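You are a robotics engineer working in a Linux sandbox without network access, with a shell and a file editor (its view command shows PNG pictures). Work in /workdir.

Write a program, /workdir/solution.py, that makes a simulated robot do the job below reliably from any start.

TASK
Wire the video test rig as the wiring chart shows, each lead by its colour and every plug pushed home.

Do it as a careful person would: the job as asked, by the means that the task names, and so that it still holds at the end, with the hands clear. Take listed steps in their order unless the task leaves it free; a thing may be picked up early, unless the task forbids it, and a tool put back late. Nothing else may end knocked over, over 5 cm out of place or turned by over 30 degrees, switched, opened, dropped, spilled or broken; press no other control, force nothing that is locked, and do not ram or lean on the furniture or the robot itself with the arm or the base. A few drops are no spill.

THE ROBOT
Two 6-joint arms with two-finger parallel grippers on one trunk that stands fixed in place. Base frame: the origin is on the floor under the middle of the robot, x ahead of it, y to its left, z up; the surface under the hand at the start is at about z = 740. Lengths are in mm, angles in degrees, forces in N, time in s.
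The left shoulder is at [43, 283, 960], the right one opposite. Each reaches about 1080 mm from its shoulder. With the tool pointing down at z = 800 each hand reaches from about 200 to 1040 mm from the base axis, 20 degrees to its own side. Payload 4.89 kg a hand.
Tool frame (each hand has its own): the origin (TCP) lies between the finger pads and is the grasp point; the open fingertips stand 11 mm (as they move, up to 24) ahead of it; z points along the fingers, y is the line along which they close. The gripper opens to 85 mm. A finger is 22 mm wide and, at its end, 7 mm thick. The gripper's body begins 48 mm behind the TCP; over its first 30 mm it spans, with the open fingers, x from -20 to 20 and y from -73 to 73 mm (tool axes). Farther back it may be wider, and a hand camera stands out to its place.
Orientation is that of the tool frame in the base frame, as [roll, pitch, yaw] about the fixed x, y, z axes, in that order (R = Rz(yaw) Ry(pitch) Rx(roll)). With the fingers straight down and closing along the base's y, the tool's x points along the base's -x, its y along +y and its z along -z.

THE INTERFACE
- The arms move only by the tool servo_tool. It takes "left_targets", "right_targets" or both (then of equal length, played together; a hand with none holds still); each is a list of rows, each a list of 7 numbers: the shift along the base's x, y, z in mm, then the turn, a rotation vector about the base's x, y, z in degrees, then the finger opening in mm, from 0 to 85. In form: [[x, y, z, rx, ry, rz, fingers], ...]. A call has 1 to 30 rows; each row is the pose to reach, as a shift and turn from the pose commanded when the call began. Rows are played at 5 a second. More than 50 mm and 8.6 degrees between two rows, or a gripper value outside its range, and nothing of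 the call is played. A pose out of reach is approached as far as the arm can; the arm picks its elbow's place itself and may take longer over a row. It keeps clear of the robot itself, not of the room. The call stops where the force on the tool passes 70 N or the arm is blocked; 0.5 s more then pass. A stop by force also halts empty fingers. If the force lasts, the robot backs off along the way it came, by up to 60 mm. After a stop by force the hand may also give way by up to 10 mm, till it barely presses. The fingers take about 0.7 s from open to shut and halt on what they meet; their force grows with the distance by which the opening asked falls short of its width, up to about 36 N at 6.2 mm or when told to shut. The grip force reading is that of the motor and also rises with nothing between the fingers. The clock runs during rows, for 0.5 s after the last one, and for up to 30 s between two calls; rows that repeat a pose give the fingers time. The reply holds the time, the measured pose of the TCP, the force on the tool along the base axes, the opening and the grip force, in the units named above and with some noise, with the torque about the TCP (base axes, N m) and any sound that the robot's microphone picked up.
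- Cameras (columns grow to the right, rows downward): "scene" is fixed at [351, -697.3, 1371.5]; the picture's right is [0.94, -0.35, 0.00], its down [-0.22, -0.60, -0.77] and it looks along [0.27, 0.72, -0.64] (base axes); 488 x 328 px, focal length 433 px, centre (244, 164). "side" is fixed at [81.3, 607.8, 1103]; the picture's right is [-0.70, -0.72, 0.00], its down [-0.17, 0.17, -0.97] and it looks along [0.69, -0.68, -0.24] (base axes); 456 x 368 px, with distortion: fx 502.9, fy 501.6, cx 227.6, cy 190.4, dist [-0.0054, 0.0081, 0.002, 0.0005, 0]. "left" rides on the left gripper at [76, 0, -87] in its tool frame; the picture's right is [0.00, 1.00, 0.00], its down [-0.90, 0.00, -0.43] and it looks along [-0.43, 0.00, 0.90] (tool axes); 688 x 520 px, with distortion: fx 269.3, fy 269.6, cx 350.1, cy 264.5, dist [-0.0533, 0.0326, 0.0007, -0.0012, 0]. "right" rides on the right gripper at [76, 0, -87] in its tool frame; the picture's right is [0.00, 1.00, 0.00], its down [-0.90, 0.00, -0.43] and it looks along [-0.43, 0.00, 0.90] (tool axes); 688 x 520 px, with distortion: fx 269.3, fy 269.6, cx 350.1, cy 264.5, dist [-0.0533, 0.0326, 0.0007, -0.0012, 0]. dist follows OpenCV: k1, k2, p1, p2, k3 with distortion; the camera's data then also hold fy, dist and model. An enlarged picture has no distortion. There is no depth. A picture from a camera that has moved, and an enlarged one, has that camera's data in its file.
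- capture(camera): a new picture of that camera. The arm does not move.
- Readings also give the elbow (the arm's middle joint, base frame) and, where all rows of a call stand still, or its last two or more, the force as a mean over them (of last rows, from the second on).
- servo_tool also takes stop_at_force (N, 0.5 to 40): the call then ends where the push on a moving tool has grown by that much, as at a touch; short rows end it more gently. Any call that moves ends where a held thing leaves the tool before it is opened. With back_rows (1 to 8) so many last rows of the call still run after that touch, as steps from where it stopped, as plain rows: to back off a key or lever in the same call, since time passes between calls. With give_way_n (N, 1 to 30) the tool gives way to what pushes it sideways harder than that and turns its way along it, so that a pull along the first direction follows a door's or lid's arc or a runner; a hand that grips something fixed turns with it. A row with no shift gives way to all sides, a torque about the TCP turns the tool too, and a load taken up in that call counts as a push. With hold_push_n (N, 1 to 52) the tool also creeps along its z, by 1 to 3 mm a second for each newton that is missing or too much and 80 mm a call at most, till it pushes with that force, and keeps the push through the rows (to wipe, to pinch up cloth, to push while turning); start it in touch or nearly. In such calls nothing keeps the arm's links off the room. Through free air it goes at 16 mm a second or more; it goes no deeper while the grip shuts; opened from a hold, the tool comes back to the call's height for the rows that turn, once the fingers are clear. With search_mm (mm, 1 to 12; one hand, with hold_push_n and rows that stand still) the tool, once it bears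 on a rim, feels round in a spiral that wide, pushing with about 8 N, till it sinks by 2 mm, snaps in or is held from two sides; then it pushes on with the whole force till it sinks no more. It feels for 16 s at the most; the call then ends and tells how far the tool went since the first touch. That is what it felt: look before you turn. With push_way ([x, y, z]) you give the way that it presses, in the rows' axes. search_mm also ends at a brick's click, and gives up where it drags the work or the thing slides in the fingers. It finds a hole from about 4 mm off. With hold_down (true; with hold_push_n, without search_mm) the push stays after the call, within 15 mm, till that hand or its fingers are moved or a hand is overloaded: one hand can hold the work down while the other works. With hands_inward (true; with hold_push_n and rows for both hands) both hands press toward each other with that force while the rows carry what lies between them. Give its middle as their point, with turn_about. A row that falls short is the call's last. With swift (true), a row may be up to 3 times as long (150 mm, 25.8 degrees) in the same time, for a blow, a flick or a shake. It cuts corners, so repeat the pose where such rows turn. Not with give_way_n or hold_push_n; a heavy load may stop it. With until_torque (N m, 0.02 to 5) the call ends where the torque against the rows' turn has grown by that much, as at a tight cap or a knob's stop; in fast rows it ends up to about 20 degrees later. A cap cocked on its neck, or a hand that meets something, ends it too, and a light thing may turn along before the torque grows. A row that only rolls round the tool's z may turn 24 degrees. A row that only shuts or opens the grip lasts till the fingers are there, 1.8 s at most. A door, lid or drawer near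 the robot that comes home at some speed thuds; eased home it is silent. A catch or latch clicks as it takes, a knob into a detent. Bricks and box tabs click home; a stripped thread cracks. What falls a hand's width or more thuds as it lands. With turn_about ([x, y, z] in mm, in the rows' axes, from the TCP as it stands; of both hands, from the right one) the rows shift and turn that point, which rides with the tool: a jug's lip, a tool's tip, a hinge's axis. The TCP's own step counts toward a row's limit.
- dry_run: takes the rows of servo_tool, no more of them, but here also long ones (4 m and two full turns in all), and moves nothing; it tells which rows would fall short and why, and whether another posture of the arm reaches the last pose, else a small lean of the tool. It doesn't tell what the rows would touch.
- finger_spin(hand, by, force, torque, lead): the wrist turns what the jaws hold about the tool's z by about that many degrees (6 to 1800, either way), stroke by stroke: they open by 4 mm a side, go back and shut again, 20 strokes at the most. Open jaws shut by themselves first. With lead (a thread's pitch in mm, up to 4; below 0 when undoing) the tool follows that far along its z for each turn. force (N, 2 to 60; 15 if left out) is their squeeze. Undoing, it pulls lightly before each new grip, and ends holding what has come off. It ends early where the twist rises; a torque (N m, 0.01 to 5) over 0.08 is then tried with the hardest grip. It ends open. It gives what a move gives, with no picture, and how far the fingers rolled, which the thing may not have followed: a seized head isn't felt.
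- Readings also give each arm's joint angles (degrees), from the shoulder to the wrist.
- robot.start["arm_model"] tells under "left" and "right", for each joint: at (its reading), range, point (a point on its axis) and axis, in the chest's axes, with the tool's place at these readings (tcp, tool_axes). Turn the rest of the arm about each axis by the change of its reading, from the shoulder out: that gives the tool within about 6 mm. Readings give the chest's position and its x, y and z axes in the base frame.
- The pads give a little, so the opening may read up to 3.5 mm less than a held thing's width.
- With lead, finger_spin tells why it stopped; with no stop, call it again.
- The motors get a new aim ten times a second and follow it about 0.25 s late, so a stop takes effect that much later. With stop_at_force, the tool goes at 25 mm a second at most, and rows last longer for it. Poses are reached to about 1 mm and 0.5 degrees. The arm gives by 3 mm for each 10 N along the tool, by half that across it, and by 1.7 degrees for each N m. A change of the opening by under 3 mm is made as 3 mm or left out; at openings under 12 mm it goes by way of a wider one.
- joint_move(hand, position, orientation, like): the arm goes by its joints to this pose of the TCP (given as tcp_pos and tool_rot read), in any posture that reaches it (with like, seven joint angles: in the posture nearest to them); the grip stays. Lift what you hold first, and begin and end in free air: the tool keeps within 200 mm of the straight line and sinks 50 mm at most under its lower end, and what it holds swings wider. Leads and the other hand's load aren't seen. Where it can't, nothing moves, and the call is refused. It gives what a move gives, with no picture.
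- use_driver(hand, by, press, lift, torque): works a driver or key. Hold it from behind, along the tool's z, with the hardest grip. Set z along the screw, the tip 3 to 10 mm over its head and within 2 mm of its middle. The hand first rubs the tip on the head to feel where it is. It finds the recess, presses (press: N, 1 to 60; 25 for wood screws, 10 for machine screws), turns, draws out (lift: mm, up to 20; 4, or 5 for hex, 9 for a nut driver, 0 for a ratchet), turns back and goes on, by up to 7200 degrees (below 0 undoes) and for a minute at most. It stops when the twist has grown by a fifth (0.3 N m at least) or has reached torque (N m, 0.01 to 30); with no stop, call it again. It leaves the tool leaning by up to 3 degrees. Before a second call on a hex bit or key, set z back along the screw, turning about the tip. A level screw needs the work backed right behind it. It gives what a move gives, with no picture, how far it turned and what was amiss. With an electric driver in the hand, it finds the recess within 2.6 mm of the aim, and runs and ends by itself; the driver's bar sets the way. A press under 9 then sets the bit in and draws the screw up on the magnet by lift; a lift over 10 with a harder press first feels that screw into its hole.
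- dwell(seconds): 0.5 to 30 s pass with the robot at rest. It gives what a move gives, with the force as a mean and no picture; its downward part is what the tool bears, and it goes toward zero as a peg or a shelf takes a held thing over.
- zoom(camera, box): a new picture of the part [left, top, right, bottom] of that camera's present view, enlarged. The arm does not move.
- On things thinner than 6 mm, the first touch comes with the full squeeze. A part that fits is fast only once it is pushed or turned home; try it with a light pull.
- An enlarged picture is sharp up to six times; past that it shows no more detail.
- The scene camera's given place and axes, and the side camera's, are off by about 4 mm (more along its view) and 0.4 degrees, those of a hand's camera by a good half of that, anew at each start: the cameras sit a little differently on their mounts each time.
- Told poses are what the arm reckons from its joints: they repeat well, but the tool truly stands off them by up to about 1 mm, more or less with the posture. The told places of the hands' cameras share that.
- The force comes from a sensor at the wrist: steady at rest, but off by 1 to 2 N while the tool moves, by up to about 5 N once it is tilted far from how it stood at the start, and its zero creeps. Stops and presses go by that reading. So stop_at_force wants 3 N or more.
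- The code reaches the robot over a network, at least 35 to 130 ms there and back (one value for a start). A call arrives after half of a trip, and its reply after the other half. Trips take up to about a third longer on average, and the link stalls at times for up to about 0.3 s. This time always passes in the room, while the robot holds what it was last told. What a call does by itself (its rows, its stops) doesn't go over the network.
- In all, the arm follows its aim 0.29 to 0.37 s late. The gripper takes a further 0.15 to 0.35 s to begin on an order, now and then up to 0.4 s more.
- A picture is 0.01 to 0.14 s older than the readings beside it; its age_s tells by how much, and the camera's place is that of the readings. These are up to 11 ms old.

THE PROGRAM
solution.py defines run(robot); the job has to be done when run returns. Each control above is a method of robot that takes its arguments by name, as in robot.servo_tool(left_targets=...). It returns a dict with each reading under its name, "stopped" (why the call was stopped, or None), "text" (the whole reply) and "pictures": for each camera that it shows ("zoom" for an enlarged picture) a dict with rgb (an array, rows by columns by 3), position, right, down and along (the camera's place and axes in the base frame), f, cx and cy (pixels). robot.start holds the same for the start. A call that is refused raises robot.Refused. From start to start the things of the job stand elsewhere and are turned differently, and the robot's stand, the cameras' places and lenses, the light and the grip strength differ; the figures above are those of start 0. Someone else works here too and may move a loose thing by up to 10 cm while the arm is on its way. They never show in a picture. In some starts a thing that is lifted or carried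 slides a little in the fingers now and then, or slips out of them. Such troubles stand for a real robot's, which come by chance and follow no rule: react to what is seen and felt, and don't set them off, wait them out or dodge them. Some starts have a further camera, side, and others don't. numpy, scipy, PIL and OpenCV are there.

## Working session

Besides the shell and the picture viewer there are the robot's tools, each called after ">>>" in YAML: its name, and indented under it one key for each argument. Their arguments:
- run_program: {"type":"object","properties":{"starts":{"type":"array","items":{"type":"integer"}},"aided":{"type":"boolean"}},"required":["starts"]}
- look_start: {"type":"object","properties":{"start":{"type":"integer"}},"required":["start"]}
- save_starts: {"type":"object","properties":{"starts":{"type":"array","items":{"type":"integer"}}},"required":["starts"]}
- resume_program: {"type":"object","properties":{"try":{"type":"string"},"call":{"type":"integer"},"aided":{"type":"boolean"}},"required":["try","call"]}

Start 0 reads:
time: 0.0
left_tcp_pos: [598.8, 216.8, 1125.5]
left_tool_rot: [-180.0, 0.0, 180.0]
left_ft_force: [0.0, 0.0, 0.0]
left_moment: [0.0, 0.0, 0.0]
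left_finger_gap: 85.3
left_grasp_force: 0.2
left_joint angles: [7.2, 9.2, 0.0, 82.6, 91.8, 90.0, 7.2]
left_elbow: [127.1, 404.0, 1379.2]
right_tcp_pos: [701.8, -296.6, 1017.8]
right_tool_rot: [-180.0, 0.1, -180.0]
right_ft_force: [0.0, 0.0, 0.0]
right_moment: [0.0, 0.0, 0.0]
right_finger_gap: 85.3
right_grasp_force: 0.0
right_joint angles: [-0.9, 22.0, 0.0, 82.0, 104.1, 90.0, -0.9]
right_elbow: [219.1, -415.9, 1354.0]
chest position: [0.0, 0.0, 960.1]
chest axes: [[1.0, 0.0, 0.0], [0.0, 1.0, 0.0], [0.0, 0.0, 1.0]]
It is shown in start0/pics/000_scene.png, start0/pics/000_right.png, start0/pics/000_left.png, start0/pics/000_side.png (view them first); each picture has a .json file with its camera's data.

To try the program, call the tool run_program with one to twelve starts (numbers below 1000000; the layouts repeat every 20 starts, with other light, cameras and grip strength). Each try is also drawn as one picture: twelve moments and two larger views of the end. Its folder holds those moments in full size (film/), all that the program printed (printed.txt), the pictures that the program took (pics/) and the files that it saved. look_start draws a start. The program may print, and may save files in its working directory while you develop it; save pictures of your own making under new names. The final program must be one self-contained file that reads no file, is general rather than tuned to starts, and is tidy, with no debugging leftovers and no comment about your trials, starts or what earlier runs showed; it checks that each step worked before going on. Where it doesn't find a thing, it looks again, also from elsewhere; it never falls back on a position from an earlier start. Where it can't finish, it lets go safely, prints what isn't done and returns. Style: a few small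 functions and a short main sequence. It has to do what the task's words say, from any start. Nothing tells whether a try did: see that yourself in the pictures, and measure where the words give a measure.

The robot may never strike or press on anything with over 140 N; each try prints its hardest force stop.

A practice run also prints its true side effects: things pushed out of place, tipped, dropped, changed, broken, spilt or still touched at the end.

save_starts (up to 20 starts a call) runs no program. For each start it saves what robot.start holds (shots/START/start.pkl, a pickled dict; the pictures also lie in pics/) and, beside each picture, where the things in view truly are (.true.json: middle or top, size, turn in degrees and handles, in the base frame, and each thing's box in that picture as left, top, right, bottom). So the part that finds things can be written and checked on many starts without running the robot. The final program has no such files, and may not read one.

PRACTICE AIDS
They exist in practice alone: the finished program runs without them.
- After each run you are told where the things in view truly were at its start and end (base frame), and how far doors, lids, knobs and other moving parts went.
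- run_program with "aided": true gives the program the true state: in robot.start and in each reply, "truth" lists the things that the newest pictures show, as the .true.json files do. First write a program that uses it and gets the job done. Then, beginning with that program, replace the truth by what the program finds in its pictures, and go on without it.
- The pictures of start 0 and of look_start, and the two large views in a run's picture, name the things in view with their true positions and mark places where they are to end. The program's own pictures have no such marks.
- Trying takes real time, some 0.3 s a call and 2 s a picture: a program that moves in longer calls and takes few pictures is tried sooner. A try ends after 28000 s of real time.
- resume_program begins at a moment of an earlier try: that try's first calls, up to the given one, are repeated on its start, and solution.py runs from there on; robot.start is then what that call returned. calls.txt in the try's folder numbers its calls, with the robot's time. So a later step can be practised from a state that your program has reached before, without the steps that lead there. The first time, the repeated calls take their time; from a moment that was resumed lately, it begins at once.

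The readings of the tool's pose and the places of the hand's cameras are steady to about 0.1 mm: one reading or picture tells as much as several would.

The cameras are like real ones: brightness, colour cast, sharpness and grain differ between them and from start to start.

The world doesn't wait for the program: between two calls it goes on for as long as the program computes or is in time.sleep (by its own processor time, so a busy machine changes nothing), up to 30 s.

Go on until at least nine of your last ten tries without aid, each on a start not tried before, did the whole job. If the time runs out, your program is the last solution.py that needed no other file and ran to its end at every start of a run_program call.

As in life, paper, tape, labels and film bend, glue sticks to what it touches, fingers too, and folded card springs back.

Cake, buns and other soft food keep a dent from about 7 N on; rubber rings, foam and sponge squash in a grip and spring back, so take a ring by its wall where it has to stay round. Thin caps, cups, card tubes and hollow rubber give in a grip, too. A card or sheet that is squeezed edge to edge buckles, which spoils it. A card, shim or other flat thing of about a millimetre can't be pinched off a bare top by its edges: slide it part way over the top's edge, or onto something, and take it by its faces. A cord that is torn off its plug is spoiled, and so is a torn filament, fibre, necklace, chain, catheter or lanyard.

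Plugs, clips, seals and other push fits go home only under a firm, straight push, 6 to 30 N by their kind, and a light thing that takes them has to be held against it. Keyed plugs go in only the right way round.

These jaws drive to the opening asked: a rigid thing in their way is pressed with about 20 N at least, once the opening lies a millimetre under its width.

```bash
cd /workdir; ls -laR . | head -50; cat start0/pics/*.json
```

```text
.:
total 16
drwxr-xr-x  4 agent agent 4096 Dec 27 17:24 .
drwxr-xr-x 22 root  root  4096 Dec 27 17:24 ..
drwxr-xr-x  2 agent agent 4096 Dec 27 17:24 pics
drwxr-xr-x  3 agent agent 4096 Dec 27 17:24 start0

./pics:
total 8
drwxr-xr-x 2 agent agent 4096 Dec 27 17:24 .
drwxr-xr-x 4 agent agent 4096 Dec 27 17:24 ..

./start0:
total 12
drwxr-xr-x 3 agent agent 4096 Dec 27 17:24 .
drwxr-xr-x 4 agent agent 4096 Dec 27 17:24 ..
drwxr-xr-x 2 agent agent 4096 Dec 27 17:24 pics

./start0/pics:
total 1444
drwxr-xr-x 2 agent agent   4096 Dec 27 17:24 .
drwxr-xr-x 3 agent agent   4096 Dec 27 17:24 ..
-rw-r--r-- 1 agent agent    273 Jan  1  1970 000_left.json
-rw-r--r-- 1 agent agent 475718 Jan  1  1970 000_left.png
-rw-r--r-- 1 agent agent    274 Jan  1  1970 000_right.json
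-rw-r--r-- 1 agent agent 415874 Jan  1  1970 000_right.png
-rw-r--r-- 1 agent agent    195 Jan  1  1970 000_scene.json
-rw-r--r-- 1 agent agent 266240 Jan  1  1970 000_scene.png
-rw-r--r-- 1 agent agent    272 Jan  1  1970 000_side.json
-rw-r--r-- 1 agent agent 288238 Jan  1  1970 000_side.png
{"position": [522.6, 215.7, 1213.1], "right": [0.0008, 1.0, -0.0011], "down": [0.9022, -0.0002, 0.4313], "along": [0.4313, -0.0013, -0.9022], "f": 269.3, "cx": 350.1, "cy": 264.5, "fy": 269.6, "dist": [-0.0533, 0.0326, 0.0007, -0.0012, 0], "model": "radial", "age_s": 0.05}{"position": [626.9, -295.9, 1104.3], "right": [0.0005, 1.0, -0.0013], "down": [0.9016, 0.0002, 0.4324], "along": [0.4324, -0.0014, -0.9016], "f": 269.3, "cx": 350.1, "cy": 264.5, "fy": 269.6, "dist": [-0.0533, 0.0326, 0.0007, -0.0012, 0], "model": "radial", "age_s": 0.033}{"position": [351.0, -697.3, 1371.5], "right": [0.9364, -0.3509, 0.0], "down": [-0.223, -0.5952, -0.772], "along": [0.2709, 0.7229, -0.6356], "f": 432.8, "cx": 244.0, "cy": 164.0, "age_s": 0.078}{"position": [81.3, 607.8, 1103.0], "right": [-0.6981, -0.716, 0.0], "down": [-0.1745, 0.1701, -0.9699], "along": [0.6944, -0.6771, -0.2437], "f": 502.9, "cx": 227.6, "cy": 190.4, "fy": 501.6, "dist": [-0.0054, 0.0081, 0.002, 0.0005, 0], "model": "radial", "age_s": 0.057}
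```

View /workdir/start0/pics/000_scene.png

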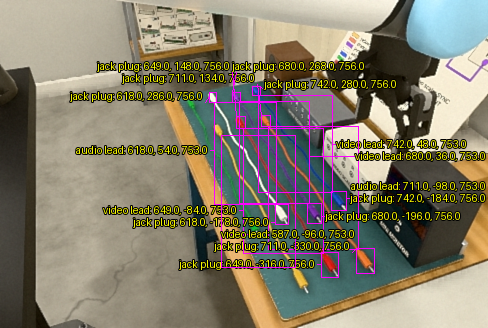

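View /workdir/start0/pics/000_right.png

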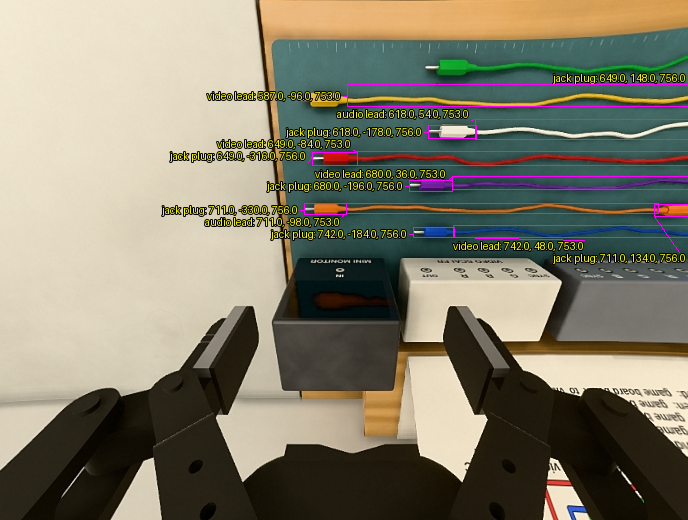

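View /workdir/start0/pics/000_left.png

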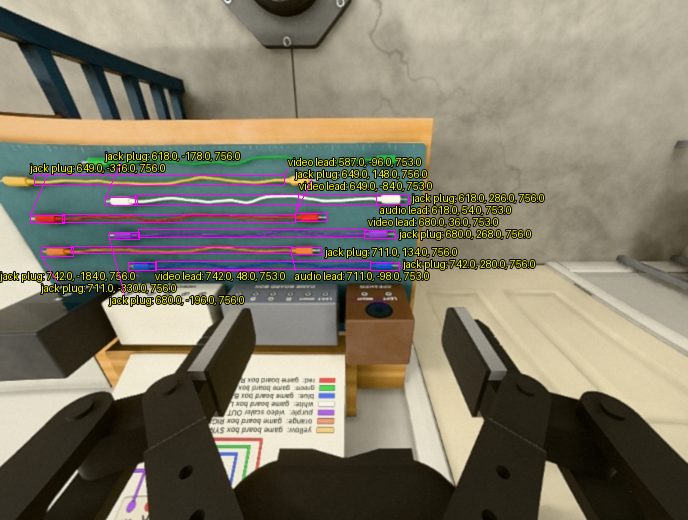

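View /workdir/start0/pics/000_side.png

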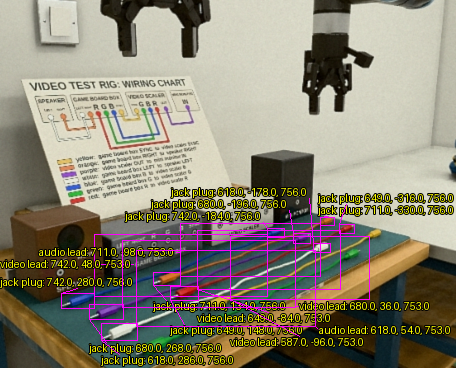

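>>> save_starts:
  starts: [0,1,2,3,4,5,6,7,8,9,10,11,12,13,14,15,16,17,18,19]

```text
shots/0: start.pkl, pics/000_scene.true.json, pics/000_right.true.json, pics/000_left.true.json, pics/000_side.true.json
shots/1: start.pkl, pics/000_scene.true.json, pics/000_right.true.json, pics/000_left.true.json, pics/000_side.true.json
shots/2: start.pkl, pics/000_scene.true.json, pics/000_right.true.json, pics/000_left.true.json, pics/000_side.true.json
shots/3: start.pkl, pics/000_scene.true.json, pics/000_right.true.json, pics/000_left.true.json, pics/000_side.true.json
shots/4: start.pkl, pics/000_scene.true.json, pics/000_right.true.json, pics/000_left.true.json, pics/000_side.true.json
shots/5: start.pkl, pics/000_scene.true.json, pics/000_right.true.json, pics/000_left.true.json, pics/000_side.true.json
shots/6: start.pkl, pics/000_scene.true.json, pics/000_right.true.json, pics/000_left.true.json, pics/000_side.true.json
shots/7: start.pkl, pics/000_scene.true.json, pics/000_right.true.json, pics/000_left.true.json, pics/000_side.true.json
shots/8: start.pkl, pics/000_scene.true.json, pics/000_right.true.json, pics/000_left.true.json, pics/000_side.true.json
shots/9: start.pkl, pics/000_scene.true.json, pics/000_right.true.json, pics/000_left.true.json, pics/000_side.true.json
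shots/10: start.pkl, pics/000_scene.true.json, pics/000_right.true.json, pics/000_left.true.json, pics/000_side.true.json
shots/11: start.pkl, pics/000_scene.true.json, pics/000_right.true.json, pics/000_left.true.json, pics/000_side.true.json
shots/12: start.pkl, pics/000_scene.true.json, pics/000_right.true.json, pics/000_left.true.json, pics/000_side.true.json
shots/13: start.pkl, pics/000_scene.true.json, pics/000_right.true.json, pics/000_left.true.json, pics/000_side.true.json
shots/14: start.pkl, pics/000_scene.true.json, pics/000_right.true.json, pics/000_left.true.json, pics/000_side.true.json
shots/15: start.pkl, pics/000_scene.true.json, pics/000_right.true.json, pics/000_left.true.json, pics/000_side.true.json
shots/16: start.pkl, pics/000_scene.true.json, pics/000_right.true.json, pics/000_left.true.json, pics/000_side.true.json
shots/17: start.pkl, pics/000_scene.true.json, pics/000_right.true.json, pics/000_left.true.json, pics/000_side.true.json
shots/18: start.pkl, pics/000_scene.true.json, pics/000_right.true.json, pics/000_left.true.json, pics/000_side.true.json
shots/19: start.pkl, pics/000_scene.true.json, pics/000_right.true.json, pics/000_left.true.json, pics/000_side.true.json
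```

```bash
cd /workdir; nproc; free -g; python3 -c "import cv2, numpy, scipy, PIL; print(cv2.__version__, numpy.__version__, scipy.__version__, PIL.__version__)"; python3 --version; pip list 2>/dev/null; fc-list | head -30
```

```text
2
               total        used        free      shared  buff/cache   available
Mem:               3           0           3           0           0           3
Swap:              0           0           0
4.12.0 2.3.5 1.16.1 12.3.0
Python 3.13.15bash: fc-list: command not found
```

```bash
cd /workdir; ls shots/0 shots/0/pics; cat shots/0/pics/000_scene.true.json; echo; python3 -c "
import pickle
s=pickle.load(open('shots/0/start.pkl','rb'))
for k,v in s.items():
    if k=='pictures':
        for c,p in v.items(): print(c,{a:(b.shape if a=='rgb' else b) for a,b in p.items()})
    else: print(k,':',v)
"
```

```text
shots/0:
pics
start.pkl

shots/0/pics:
000_left.json
000_left.png
000_left.true.json
000_right.json
000_right.png
000_right.true.json
000_scene.json
000_scene.png
000_scene.true.json
000_side.json
000_side.png
000_side.true.json
{"time_s": 0.0, "things": [{"name": "video lead", "centre": [742.0, 48.0, 753.0], "corners": [[742.0, 255.0, 756.0], [742.0, -159.0, 756.0], [742.0, -159.0, 756.0], [742.0, 255.0, 756.0]], "top_z": 756.0, "box": [258, 95, 332, 192]}, {"name": "jack plug", "centre": [742.0, 280.0, 756.0], "size": [13.0, 13.0, 54.0], "yaw": -59.0, "tilt": 90, "foot_top_z": [750.0, 763.0], "box": [252, 86, 260, 95]}, {"name": "jack plug", "centre": [742.0, -184.0, 756.0], "size": [13.0, 13.0, 54.0], "yaw": -20.0, "tilt": 90, "foot_top_z": [750.0, 763.0], "box": [331, 191, 346, 210]}, {"name": "audio lead", "centre": [711.0, -98.0, 753.0], "corners": [[711.0, 109.0, 756.0], [711.0, -305.0, 756.0], [711.0, -305.0, 756.0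], [711.0, 109.0, 756.0]], "top_z": 756.0, "box": [268, 126, 358, 249]}, {"name": "jack plug", "centre": [711.0, 134.0, 756.0], "size": [13.0, 13.0, 54.0], "yaw": -62.0, "tilt": 90, "foot_top_z": [750.0, 763.0], "box": [261, 115, 270, 126]}, {"name": "jack plug", "centre": [711.0, -330.0, 756.0], "size": [13.0, 13.0, 54.0], "yaw": -53.0, "tilt": 90, "foot_top_z": [750.0, 763.0], "box": [356, 248, 374, 273]}, {"name": "video lead", "centre": [680.0, 36.0, 753.0], "corners": [[680.0, 243.0, 756.0], [680.0, -171.0, 756.0], [680.0, -171.0, 756.0], [680.0, 243.0, 756.0]], "top_z": 756.0, "box": [239, 101, 309, 203]}, {"name": "jack plug", "centre": [680.0, 268.0, 756.0], "size": [13.0, 13.0, 54.0], "yaw": -62.0, "tilt": 90, "foot_top_z": [750.0, 763.0], "box": [232, 92, 240, 102]}, {"name": "jack plug", "centre": [680.0, -196.0, 756.0], "size": [13.0, 13.0, 54.0], "yaw": -53.0, "tilt": 90, "foot_top_z": [750.0, 763.0], "box": [307, 203, 321, 223]}, {"name": "video lead", "centre": [649.0, -84.0, 753.0], "corners": [[649.0, 123.0, 756.0], [649.0, -291.0, 756.0], [649.0, -291.0, 756.0], [649.0, 123.0, 756.0]], "top_z": 756.0, "box": [243, 128, 323, 253]}, {"name": "jack plug", "centre": [649.0, 148.0, 756.0], "size": [13.0, 13.0, 54.0], "yaw": -63.0, "tilt": 90, "foot_top_z": [750.0, 763.0], "box": [236, 116, 245, 128]}, {"name": "jack plug", "centre": [649.0, -316.0, 756.0], "size": [13.0, 13.0, 54.0], "yaw": -32.0, "tilt": 90, "foot_top_z": [750.0, 763.0], "box": [321, 252, 338, 277]}, {"name": "audio lead", "centre": [618.0, 54.0, 753.0], "corners": [[618.0, 261.0, 756.0], [618.0, -153.0, 756.0], [618.0, -153.0, 756.0], [618.0, 261.0, 756.0]], "top_z": 756.0, "box": [214, 102, 276, 204]}, {"name": "jack plug", "centre": [618.0, 286.0, 756.0], "size": [13.0, 13.0, 54.0], "yaw":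 -40.0, "tilt": 90, "foot_top_z": [750.0, 763.0], "box": [209, 92, 216, 102]}, {"name": "jack plug", "centre": [618.0, -178.0, 756.0], "size": [13.0, 13.0, 54.0], "yaw": -24.0, "tilt": 90, "foot_top_z": [750.0, 763.0], "box": [275, 204, 288, 224]}, {"name": "video lead", "centre": [587.0, -96.0, 753.0], "corners": [[587.0, 111.0, 756.0], [587.0, -303.0, 756.0], [587.0, -303.0, 756.0], [587.0, 111.0, 756.0]], "top_z": 756.0, "box": [221, 135, 295, 267]}]}
stopped : None
text : time: 0.0
left_tcp_pos: [598.8, 216.8, 1125.5]
left_tool_rot: [-180.0, 0.0, 180.0]
left_ft_force: [0.0, 0.0, 0.0]
left_moment: [0.0, 0.0, 0.0]
left_finger_gap: 85.3
left_grasp_force: 0.2
left_joint angles: [7.2, 9.2, 0.0, 82.6, 91.8, 90.0, 7.2]
left_elbow: [127.1, 404.0, 1379.2]
right_tcp_pos: [701.8, -296.6, 1017.8]
right_tool_rot: [-180.0, 0.1, -180.0]
right_ft_force: [0.0, 0.0, 0.0]
right_moment: [0.0, 0.0, 0.0]
right_finger_gap: 85.3
right_grasp_force: 0.0
right_joint angles: [-0.9, 22.0, 0.0, 82.0, 104.1, 90.0, -0.9]
right_elbow: [219.1, -415.9, 1354.0]
chest position: [0.0, 0.0, 960.1]
chest axes: [[1.0, 0.0, 0.0], [0.0, 1.0, 0.0], [0.0, 0.0, 1.0]]
time : 0.0
left_tcp_pos : [598.8, 216.8, 1125.5]
left_tool_rot : [-180.0, 0.0, 180.0]
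left_ft_force : [0.0, 0.0, 0.0]
left_moment : [0.0, 0.0, 0.0]
left_finger_gap : 85.3
left_grasp_force : 0.2
left_joint angles : [7.2, 9.2, 0.0, 82.6, 91.8, 90.0, 7.2]
left_elbow : [127.1, 404.0, 1379.2]
right_tcp_pos : [701.8, -296.6, 1017.8]
right_tool_rot : [-180.0, 0.1, -180.0]
right_ft_force : [0.0, 0.0, 0.0]
right_moment : [0.0, 0.0, 0.0]
right_finger_gap : 85.3
right_grasp_force : 0.0
right_joint angles : [-0.9, 22.0, 0.0, 82.0, 104.1, 90.0, -0.9]
right_elbow : [219.1, -415.9, 1354.0]
chest position : [0.0, 0.0, 960.1]
chest axes : [[1.0, 0.0, 0.0], [0.0, 1.0, 0.0], [0.0, 0.0, 1.0]]
scene {'position': array([ 351. , -697.3, 1371.5]), 'right': array([ 0.9364, -0.3509,  0.    ]), 'down': array([-0.223 , -0.5952, -0.772 ]), 'along': array([ 0.2709,  0.7229, -0.6356]), 'f': 432.8, 'cx': 244.0, 'cy': 164.0, 'age_s': 0.078, 'rgb': (328, 488, 3)}
right {'position': array([ 626.9, -295.9, 1104.3]), 'right': array([ 5.0e-04,  1.0e+00, -1.3e-03]), 'down': array([9.016e-01, 2.000e-04, 4.324e-01]), 'along': array([ 0.4324, -0.0014, -0.9016]), 'f': 269.3, 'cx': 350.1, 'cy': 264.5, 'fy': 269.6, 'dist': array([-0.0533,  0.0326,  0.0007, -0.0012,  0.    ]), 'model': 'radial', 'age_s': 0.033, 'rgb': (520, 688, 3)}
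left {'position': array([ 522.6,  215.7, 1213.1]), 'right': array([ 8.0e-04,  1.0e+00, -1.1e-03]), 'down': array([ 9.022e-01, -2.000e-04,  4.313e-01]), 'along': array([ 0.4313, -0.0013, -0.9022]), 'f': 269.3, 'cx': 350.1, 'cy': 264.5, 'fy': 269.6, 'dist': array([-0.0533,  0.0326,  0.0007, -0.0012,  0.    ]), 'model': 'radial', 'age_s': 0.05, 'rgb': (520, 688, 3)}
side {'position': array([  81.3,  607.8, 1103. ]), 'right': array([-0.6981, -0.716 ,  0.    ]), 'down': array([-0.1745,  0.1701, -0.9699]), 'along': array([ 0.6944, -0.6771, -0.2437]), 'f': 502.9, 'cx': 227.6, 'cy': 190.4, 'fy': 501.6, 'dist': array([-0.0054,  0.0081,  0.002 ,  0.0005,  0.    ]), 'model': 'radial', 'age_s': 0.057, 'rgb': (368, 456, 3)}
arm_model : {'left': {'at': [7.22, 9.23, 0.0, 82.56, 91.8, 89.98, 7.22], 'range': [[-170.0, 170.0], [-95.0, 112.0], [0.0, 0.0], [2.0, 164.0], [-66.0, 273.0], [-170.0, 170.0], [-175.0, 175.0]], 'point': [[60.0, 420.0, 0.0], [42.7, 283.1, 0.0], [42.7, 283.1, 0.0], [126.7, 404.5, 419.5], [515.5, 355.3, 407.3], [499.5, 229.3, 407.3], [598.7, 216.7, 307.3]], 'axis': [[0.0, 0.0, -1.0], [0.1256, 0.9921, 0.0], [0.0, 0.0, 0.0], [0.1256, 0.9921, 0.0], [-0.1256, -0.9921, 0.0], [0.9921, -0.1256, 0.0003], [-0.0002, 0.0004, 1.0]], 'slides': [False, False, False, False, False, False, False], 'tcp': [598.8, 216.6, 165.3], 'tool_axes': [[-1.0, -0.0001, -0.0002], [-0.0001, 1.0, -0.0004], [0.0002, -0.0004, -1.0]]}, 'right': {'at': [-0.93, 21.97, 0.0, 82.0, 104.05, 90.03, -0.93], 'range': [[-170.0, 170.0], [-95.0, 112.0], [0.0, 0.0], [2.0, 164.0], [-66.0, 273.0], [-170.0, 170.0], [-175.0, 175.0]], 'point': [[60.0, -420.0, 0.0], [62.2, -282.0, 0.0], [62.2, -282.0, 0.0], [219.1, -415.6, 394.1], [599.5, -421.7, 299.5], [601.5, -294.7, 299.5], [701.6, -296.4, 199.7]], 'axis': [[0.0, 0.0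, 1.0], [0.0162, 0.9999, 0.0], [0.0, 0.0, 0.0], [0.0162, 0.9999, 0.0], [-0.0162, -0.9999, 0.0], [-0.9999, 0.0162, -0.0015], [0.0015, -0.0006, -1.0]], 'slides': [False, False, False, False, False, False, False], 'tcp': [701.9, -296.5, 57.6], 'tool_axes': [[-1.0, -0.0001, -0.0015], [-0.0001, 1.0, -0.0006], [0.0015, -0.0006, -1.0]]}}
```

```bash
cd /workdir; mkdir -p v; cat > mont.py <<'E'
import pickle, numpy as np, cv2, sys
from PIL import Image
def load(i): return pickle.load(open(f'shots/{i}/start.pkl','rb'))
if __name__=='__main__':
    for cam,cols in (('side',4),('scene',4)):
        ims=[]
        for i in range(20):
            s=load(i)
            if cam in s['pictures']:
                im=cv2.resize(s['pictures'][cam]['rgb'],(480,360)).copy()
            else: im=np.zeros((360,480,3),np.uint8)
            cv2.putText(im,str(i),(5,25),0,0.8,(255,0,0),2)
            ims.append(im)
        rows=[np.hstack(ims[r:r+cols]) for r in range(0,20,cols)]
        Image.fromarray(np.vstack(rows)).save(f'v/{cam}_all.png')
    for i in range(20):
        s=load(i); print(i,s['left_tcp_pos'],s['right_tcp_pos'],s['left_tool_rot'],s['chest position'],{c:(p['rgb'].shape[:2],round(p['f'])) for c,p in s['pictures'].items()})
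E
python3 mont.py
```

```text
0 [598.8, 216.8, 1125.5] [701.8, -296.6, 1017.8] [-180.0, 0.0, 180.0] [0.0, 0.0, 960.1] {'scene': ((328, 488), 433), 'right': ((520, 688), 269), 'left': ((520, 688), 269), 'side': ((368, 456), 503)}
1 [533.0, 173.9, 1120.8] [698.9, -335.5, 1016.1] [180.0, 0.0, 180.0] [-0.2, -0.0, 960.0] {'scene': ((328, 488), 451), 'right': ((520, 688), 269), 'left': ((520, 688), 269), 'side': ((368, 456), 503)}
2 [648.7, 335.3, 1030.9] [515.4, -220.6, 1037.8] [-180.0, 0.0, -179.9] [-0.3, -0.0, 959.8] {'scene': ((328, 488), 451), 'right': ((520, 688), 269), 'left': ((520, 688), 269), 'side': ((368, 456), 466)}
3 [511.8, 349.4, 1065.0] [555.6, -73.6, 1066.9] [180.0, 0.1, -180.0] [0.0, 0.0, 960.0] {'scene': ((328, 488), 397), 'right': ((520, 688), 269), 'left': ((520, 688), 269), 'side': ((368, 456), 503)}
4 [682.6, 305.7, 1073.8] [546.8, -122.8, 1119.0] [-180.0, 0.0, -180.0] [0.1, 0.0, 960.0] {'scene': ((328, 488), 426), 'right': ((520, 688), 269), 'left': ((520, 688), 269), 'side': ((368, 456), 502)}
5 [578.8, 267.1, 1125.5] [674.5, -222.5, 1055.1] [-180.0, 0.0, 180.0] [0.0, 0.0, 959.8] {'scene': ((328, 488), 436), 'right': ((520, 688), 269), 'left': ((520, 688), 269), 'side': ((368, 456), 487)}
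6 [544.7, 132.2, 1018.0] [524.3, -354.4, 1058.1] [-180.0, 0.0, -180.0] [-0.0, -0.0, 960.1] {'scene': ((328, 488), 451), 'right': ((520, 688), 269), 'left': ((520, 688), 269), 'side': ((368, 456), 445)}
7 [653.2, 385.5, 1090.2] [535.9, -165.2, 1072.1] [-179.9, -0.1, 179.9] [0.1, -0.2, 960.1] {'scene': ((328, 488), 410), 'right': ((520, 688), 269), 'left': ((520, 688), 269), 'side': ((368, 456), 441)}
8 [632.7, 376.4, 1097.3] [542.1, -142.9, 1028.3] [179.9, 0.1, 179.9] [-0.0, -0.1, 960.0] {'scene': ((328, 488), 397), 'right': ((520, 688), 269), 'left': ((520, 688), 269), 'side': ((368, 456), 503)}
9 [502.5, 248.3, 1031.1] [607.8, -248.8, 1107.6] [180.0, 0.1, -180.0] [-0.1, 0.0, 960.0] {'scene': ((328, 488), 451), 'right': ((520, 688), 269), 'left': ((520, 688), 269), 'side': ((368, 456), 503)}
10 [519.3, 211.7, 1110.3] [565.6, -315.0, 1102.2] [-179.9, 0.0, -179.9] [0.1, -0.0, 960.1] {'scene': ((328, 488), 388), 'right': ((520, 688), 269), 'left': ((520, 688), 269), 'side': ((368, 456), 503)}
11 [642.5, 322.8, 1037.7] [526.3, -193.2, 1054.4] [180.0, 0.1, -180.0] [0.2, 0.0, 960.0] {'scene': ((328, 488), 339), 'right': ((520, 688), 269), 'left': ((520, 688), 269), 'side': ((368, 456), 503)}
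12 [636.7, 175.1, 1020.4] [650.4, -347.2, 1033.6] [180.0, 0.0, 180.0] [0.0, 0.0, 960.1] {'scene': ((328, 488), 397), 'right': ((520, 688), 269), 'left': ((520, 688), 269), 'side': ((368, 456), 432)}
13 [632.0, 350.8, 1088.4] [519.5, -210.4, 1073.6] [180.0, 0.0, -180.0] [-0.1, 0.1, 960.2] {'scene': ((328, 488), 417), 'right': ((520, 688), 269), 'left': ((520, 688), 269), 'side': ((368, 456), 503)}
14 [647.8, 264.9, 1057.1] [549.4, -345.1, 1098.7] [-180.0, -0.1, -179.9] [-0.1, 0.1, 960.2] {'scene': ((328, 488), 451), 'right': ((520, 688), 269), 'left': ((520, 688), 269), 'side': ((368, 456), 425)}
15 [547.7, 120.8, 1116.0] [581.3, -395.0, 1027.4] [-180.0, 0.0, -179.9] [-0.1, 0.0, 959.9] {'scene': ((328, 488), 421), 'right': ((520, 688), 269), 'left': ((520, 688), 269), 'side': ((368, 456), 503)}
16 [621.6, 334.2, 1018.2] [504.7, -244.3, 1082.8] [-179.9, 0.0, -180.0] [0.1, 0.1, 959.9] {'scene': ((328, 488), 412), 'right': ((520, 688), 269), 'left': ((520, 688), 269), 'side': ((368, 456), 500)}
17 [530.9, 279.7, 1070.2] [514.6, -223.8, 1096.8] [-180.0, 0.0, 180.0] [0.1, 0.0, 959.9] {'scene': ((328, 488), 418), 'right': ((520, 688), 269), 'left': ((520, 688), 269), 'side': ((368, 456), 497)}
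18 [622.1, 301.5, 1076.8] [542.2, -141.7, 1042.8] [180.0, 0.0, -179.8] [-0.0, 0.2, 959.9] {'scene': ((328, 488), 387), 'right': ((520, 688), 269), 'left': ((520, 688), 269), 'side': ((368, 456), 454)}
19 [529.0, 278.1, 1035.2] [536.7, -161.8, 1074.9] [180.0, 0.0, -180.0] [0.1, -0.1, 959.9] {'scene': ((328, 488), 423), 'right': ((520, 688), 269), 'left': ((520, 688), 269), 'side': ((368, 456), 503)}
```

View /workdir/v/side_all.png

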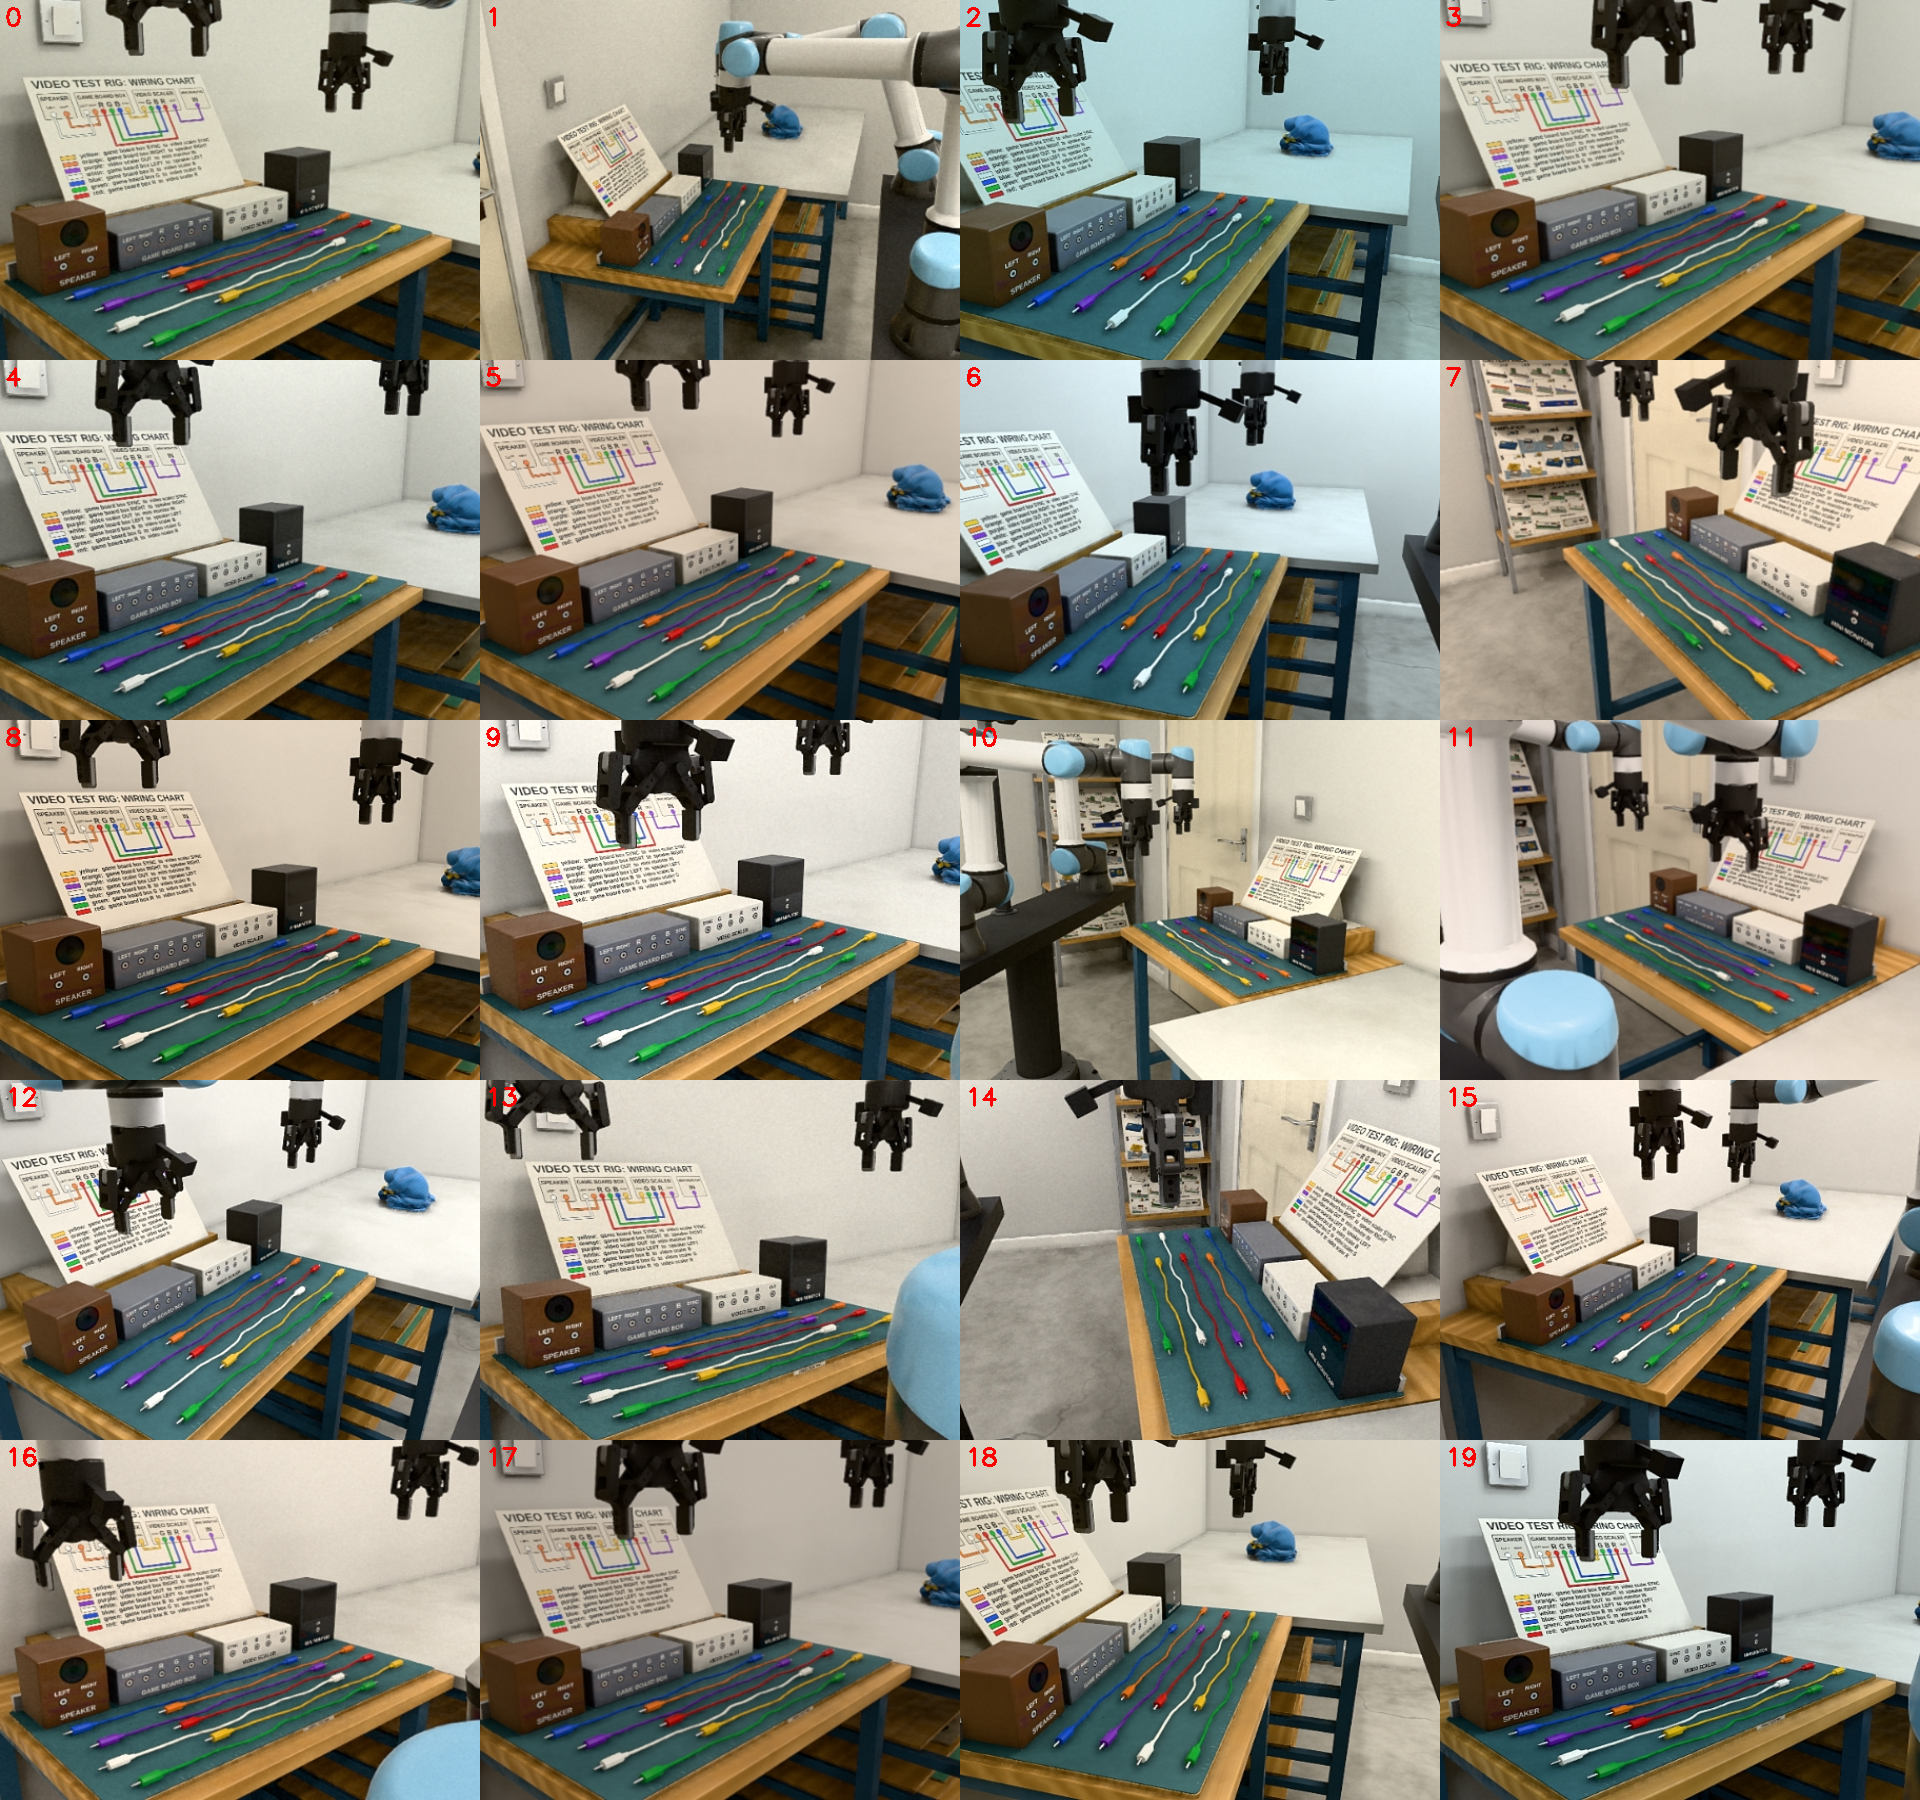

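View /workdir/v/scene_all.png

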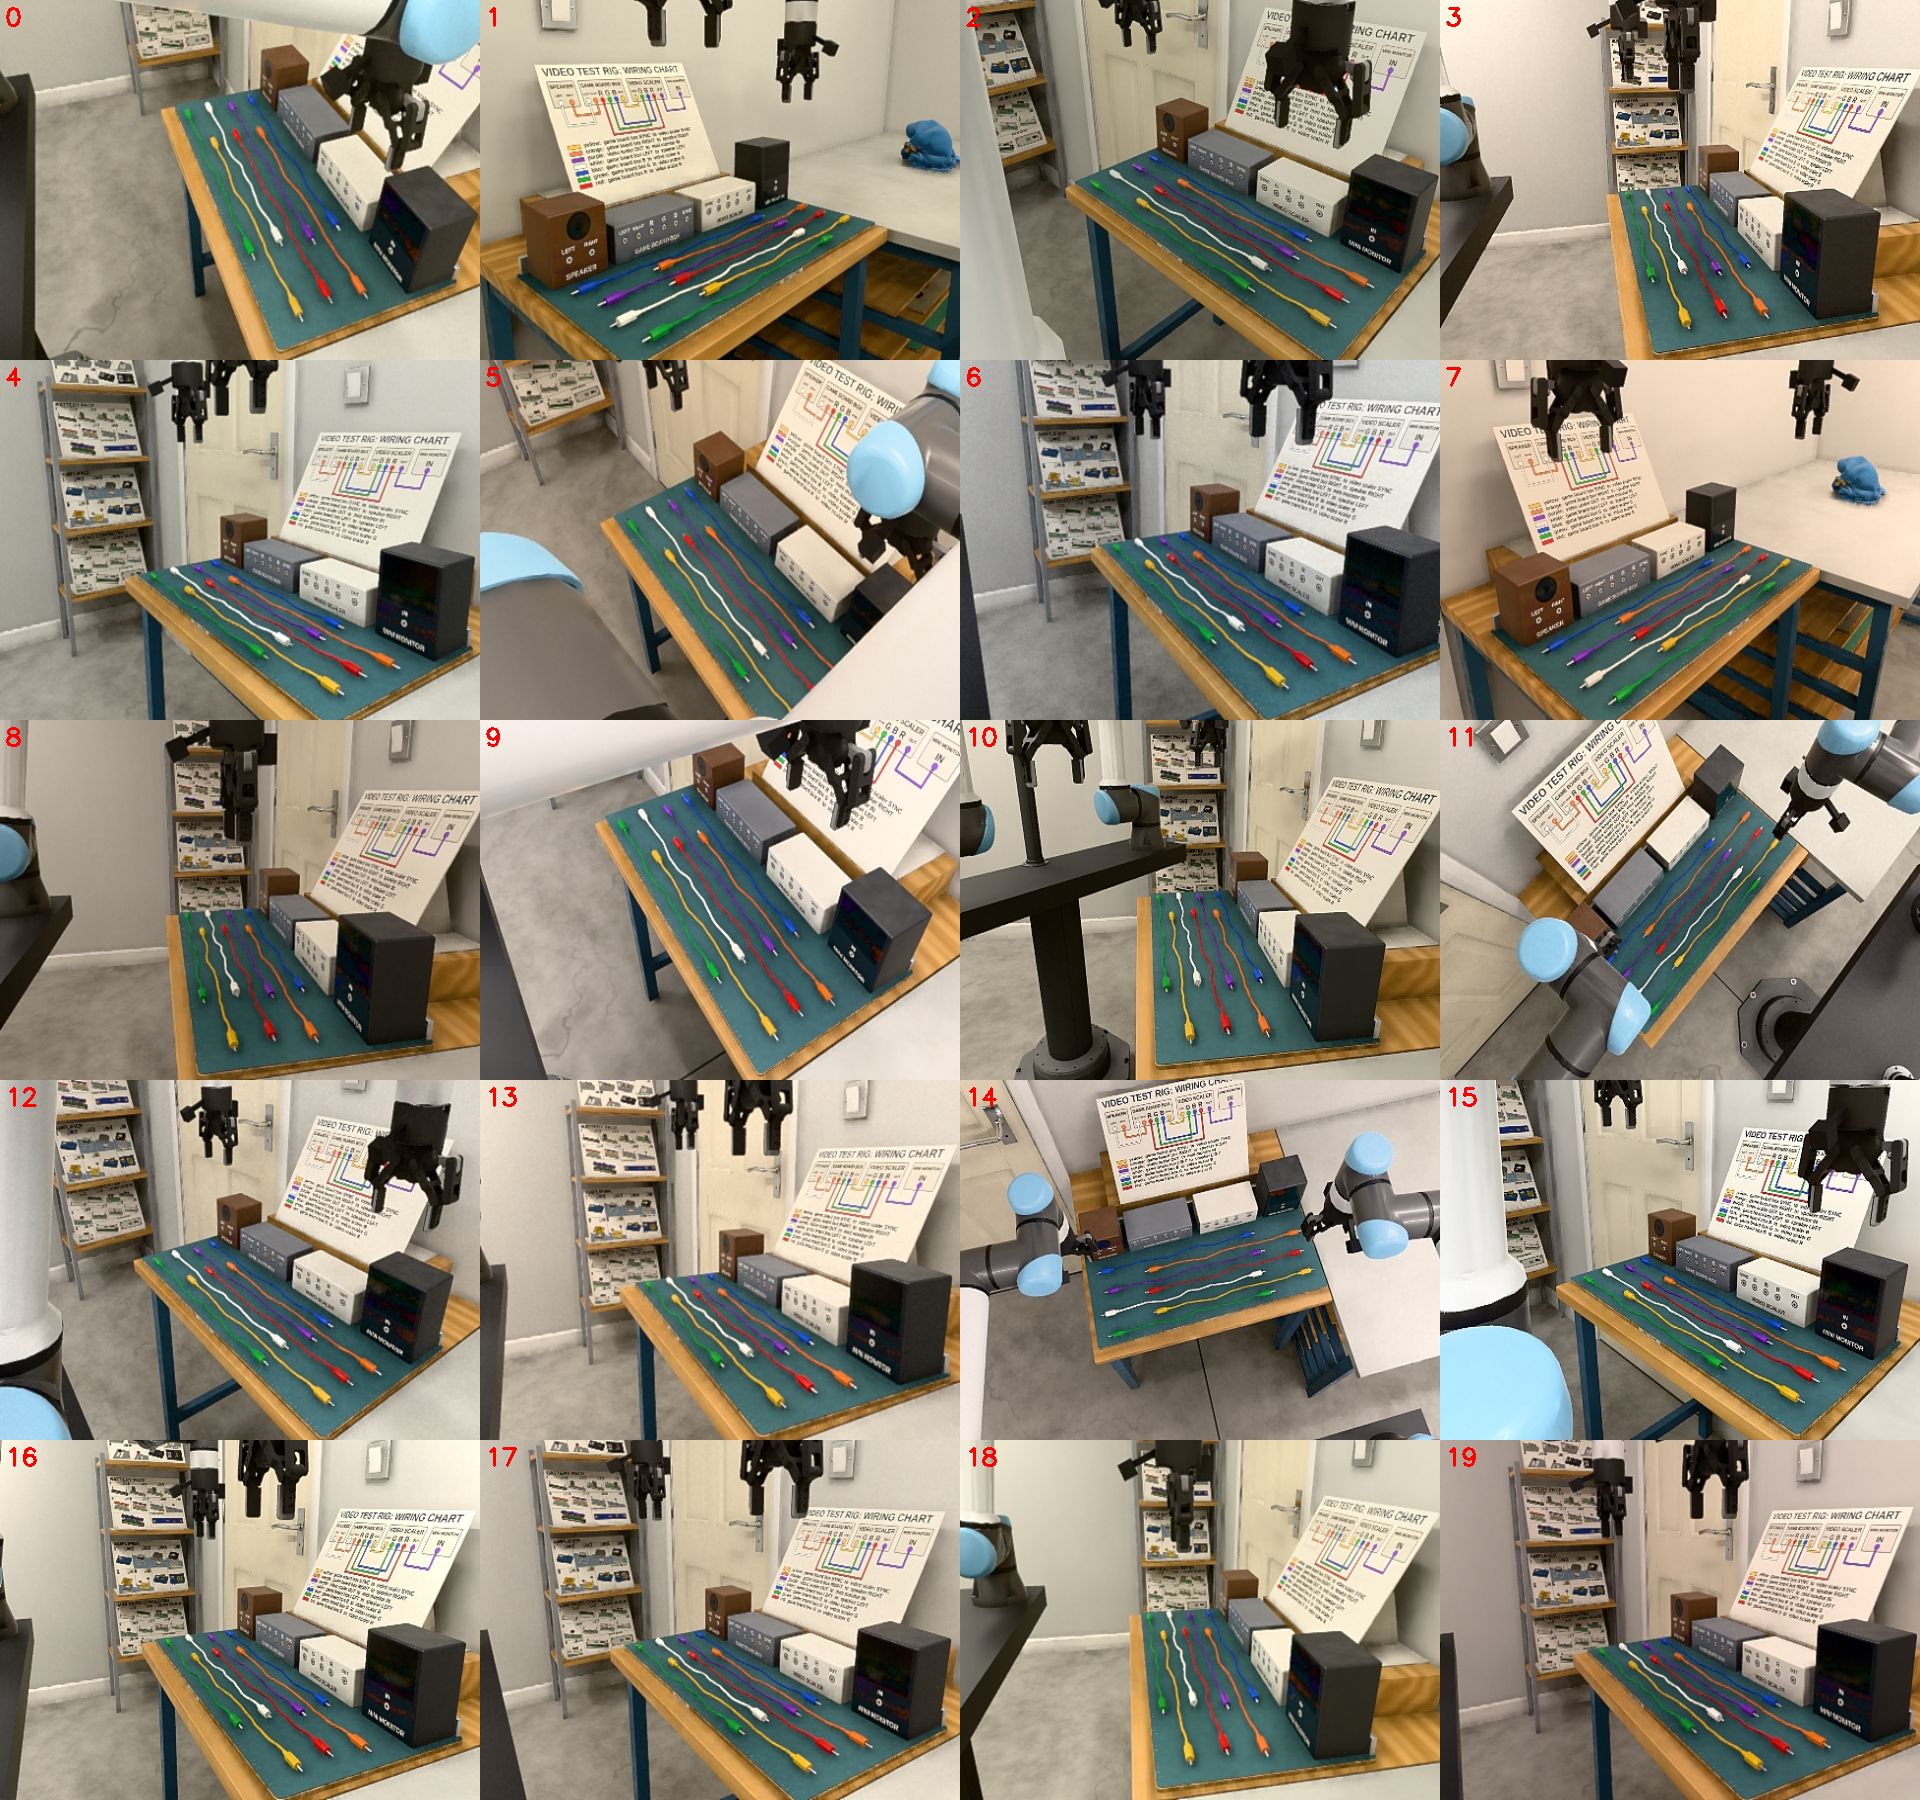

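```bash
cd /workdir; cat > tr.py <<'E'
import json, glob, numpy as np
names=set()
for i in range(20):
    things={}
    for f in glob.glob(f'shots/{i}/pics/*.true.json'):
        for t in json.load(open(f))['things']:
            things[(t['name'],tuple(t['centre']))]=t; names.add(t['name'])
    L=[t for t in things.values() if 'lead' in t['name']]
    P=[t for t in things.values() if 'plug' in t['name']]
    c=np.array(L[0]['corners']); d=c[0]-c[1]
    ang=np.degrees(np.arctan2(d[1],d[0]))-90
    R=np.array([[np.cos(np.radians(ang)),np.sin(np.radians(ang))],[-np.sin(np.radians(ang)),np.cos(np.radians(ang))]])
    Ls=sorted(L,key=lambda t:-(R@t['centre'][:2])[0])
    o=np.array(Ls[0]['centre'])
    print(i,len(L),len(P),'ang %.1f'%ang,'blue',o,[tuple(np.round(R@(np.array(t['centre'])-o)[:2]).astype(int).tolist()) for t in Ls])
print(names)
E
python3 tr.py
```

```text
0 6 10 ang 0.0 blue [742.  48. 753.] [(0, 0), (-31, -146), (-62, -12), (-93, -132), (-124, 6), (-155, -144)]
1 6 10 ang -0.1 blue [735.  -6. 753.] [(0, 0), (-31, -146), (-62, -12), (-93, -132), (-124, 6), (-155, -144)]
2 6 10 ang 0.3 blue [679. 102. 753.] [(0, 0), (-31, -146), (-62, -12), (-94, -132), (-124, 7), (-155, -143)]
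3 6 10 ang 0.0 blue [692. 198. 753.] [(0, 0), (-31, -146), (-62, -12), (-93, -132), (-124, 6), (-155, -144)]
4 6 10 ang 0.3 blue [787. 141. 753.] [(0, 0), (-32, -146), (-62, -12), (-94, -133), (-124, 6), (-156, -144)]
5 6 10 ang 0.0 blue [692. 148. 753.] [(0, 0), (-31, -146), (-62, -12), (-93, -132), (-124, 6), (-155, -144)]
6 6 10 ang -0.4 blue [677.  -7. 753.] [(0, 0), (-31, -145), (-62, -11), (-93, -132), (-123, 6), (-155, -144)]
7 6 10 ang -0.7 blue [728. 193. 753.] [(0, 0), (-31, -145), (-63, -12), (-93, -132), (-124, 6), (-155, -144)]
8 6 10 ang -0.8 blue [689. 192. 753.] [(0, 0), (-31, -146), (-62, -12), (-93, -132), (-124, 6), (-155, -144)]
9 6 10 ang -0.8 blue [679.  56. 753.] [(0, 0), (-31, -146), (-62, -12), (-93, -132), (-124, 6), (-155, -144)]
10 6 10 ang 43.8 blue [703.  68. 753.] [(0, 0), (-32, -146), (-63, -12), (-93, -132), (-125, 6), (-156, -144)]
11 6 10 ang 0.4 blue [696.  97. 753.] [(0, 0), (-31, -147), (-63, -13), (-93, -132), (-124, 6), (-155, -145)]
12 6 10 ang 0.1 blue [674.  40. 753.] [(0, 0), (-31, -146), (-63, -12), (-93, -132), (-124, 6), (-155, -144)]
13 6 10 ang -90.0 blue [654. -51. 753.] [(0, 0), (-6, -124), (-16, -61), (-135, -27), (-145, 36), (-155, -88)]
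14 6 10 ang 0.7 blue [741.  -6. 753.] [(0, 0), (-32, -146), (-62, -12), (-94, -132), (-124, 5), (-156, -144)]
15 6 10 ang -1.4 blue [689.   3. 753.] [(0, 0), (-31, -146), (-62, -11), (-93, -132), (-124, 6), (-155, -144)]
16 6 10 ang 0.0 blue [692.  98. 753.] [(0, 0), (-31, -146), (-62, -12), (-93, -132), (-124, 6), (-155, -144)]
17 6 10 ang 0.0 blue [692.  98. 753.] [(0, 0), (-31, -146), (-62, -12), (-93, -132), (-124, 6), (-155, -144)]
18 6 10 ang 0.0 blue [692.  98. 753.] [(0, 0), (-31, -146), (-62, -12), (-93, -132), (-124, 6), (-155, -144)]
19 6 10 ang 0.0 blue [692.  98. 753.] [(0, 0), (-31, -146), (-62, -12), (-93, -132), (-124, 6), (-155, -144)]
{'video lead', 'jack plug', 'audio lead'}
```

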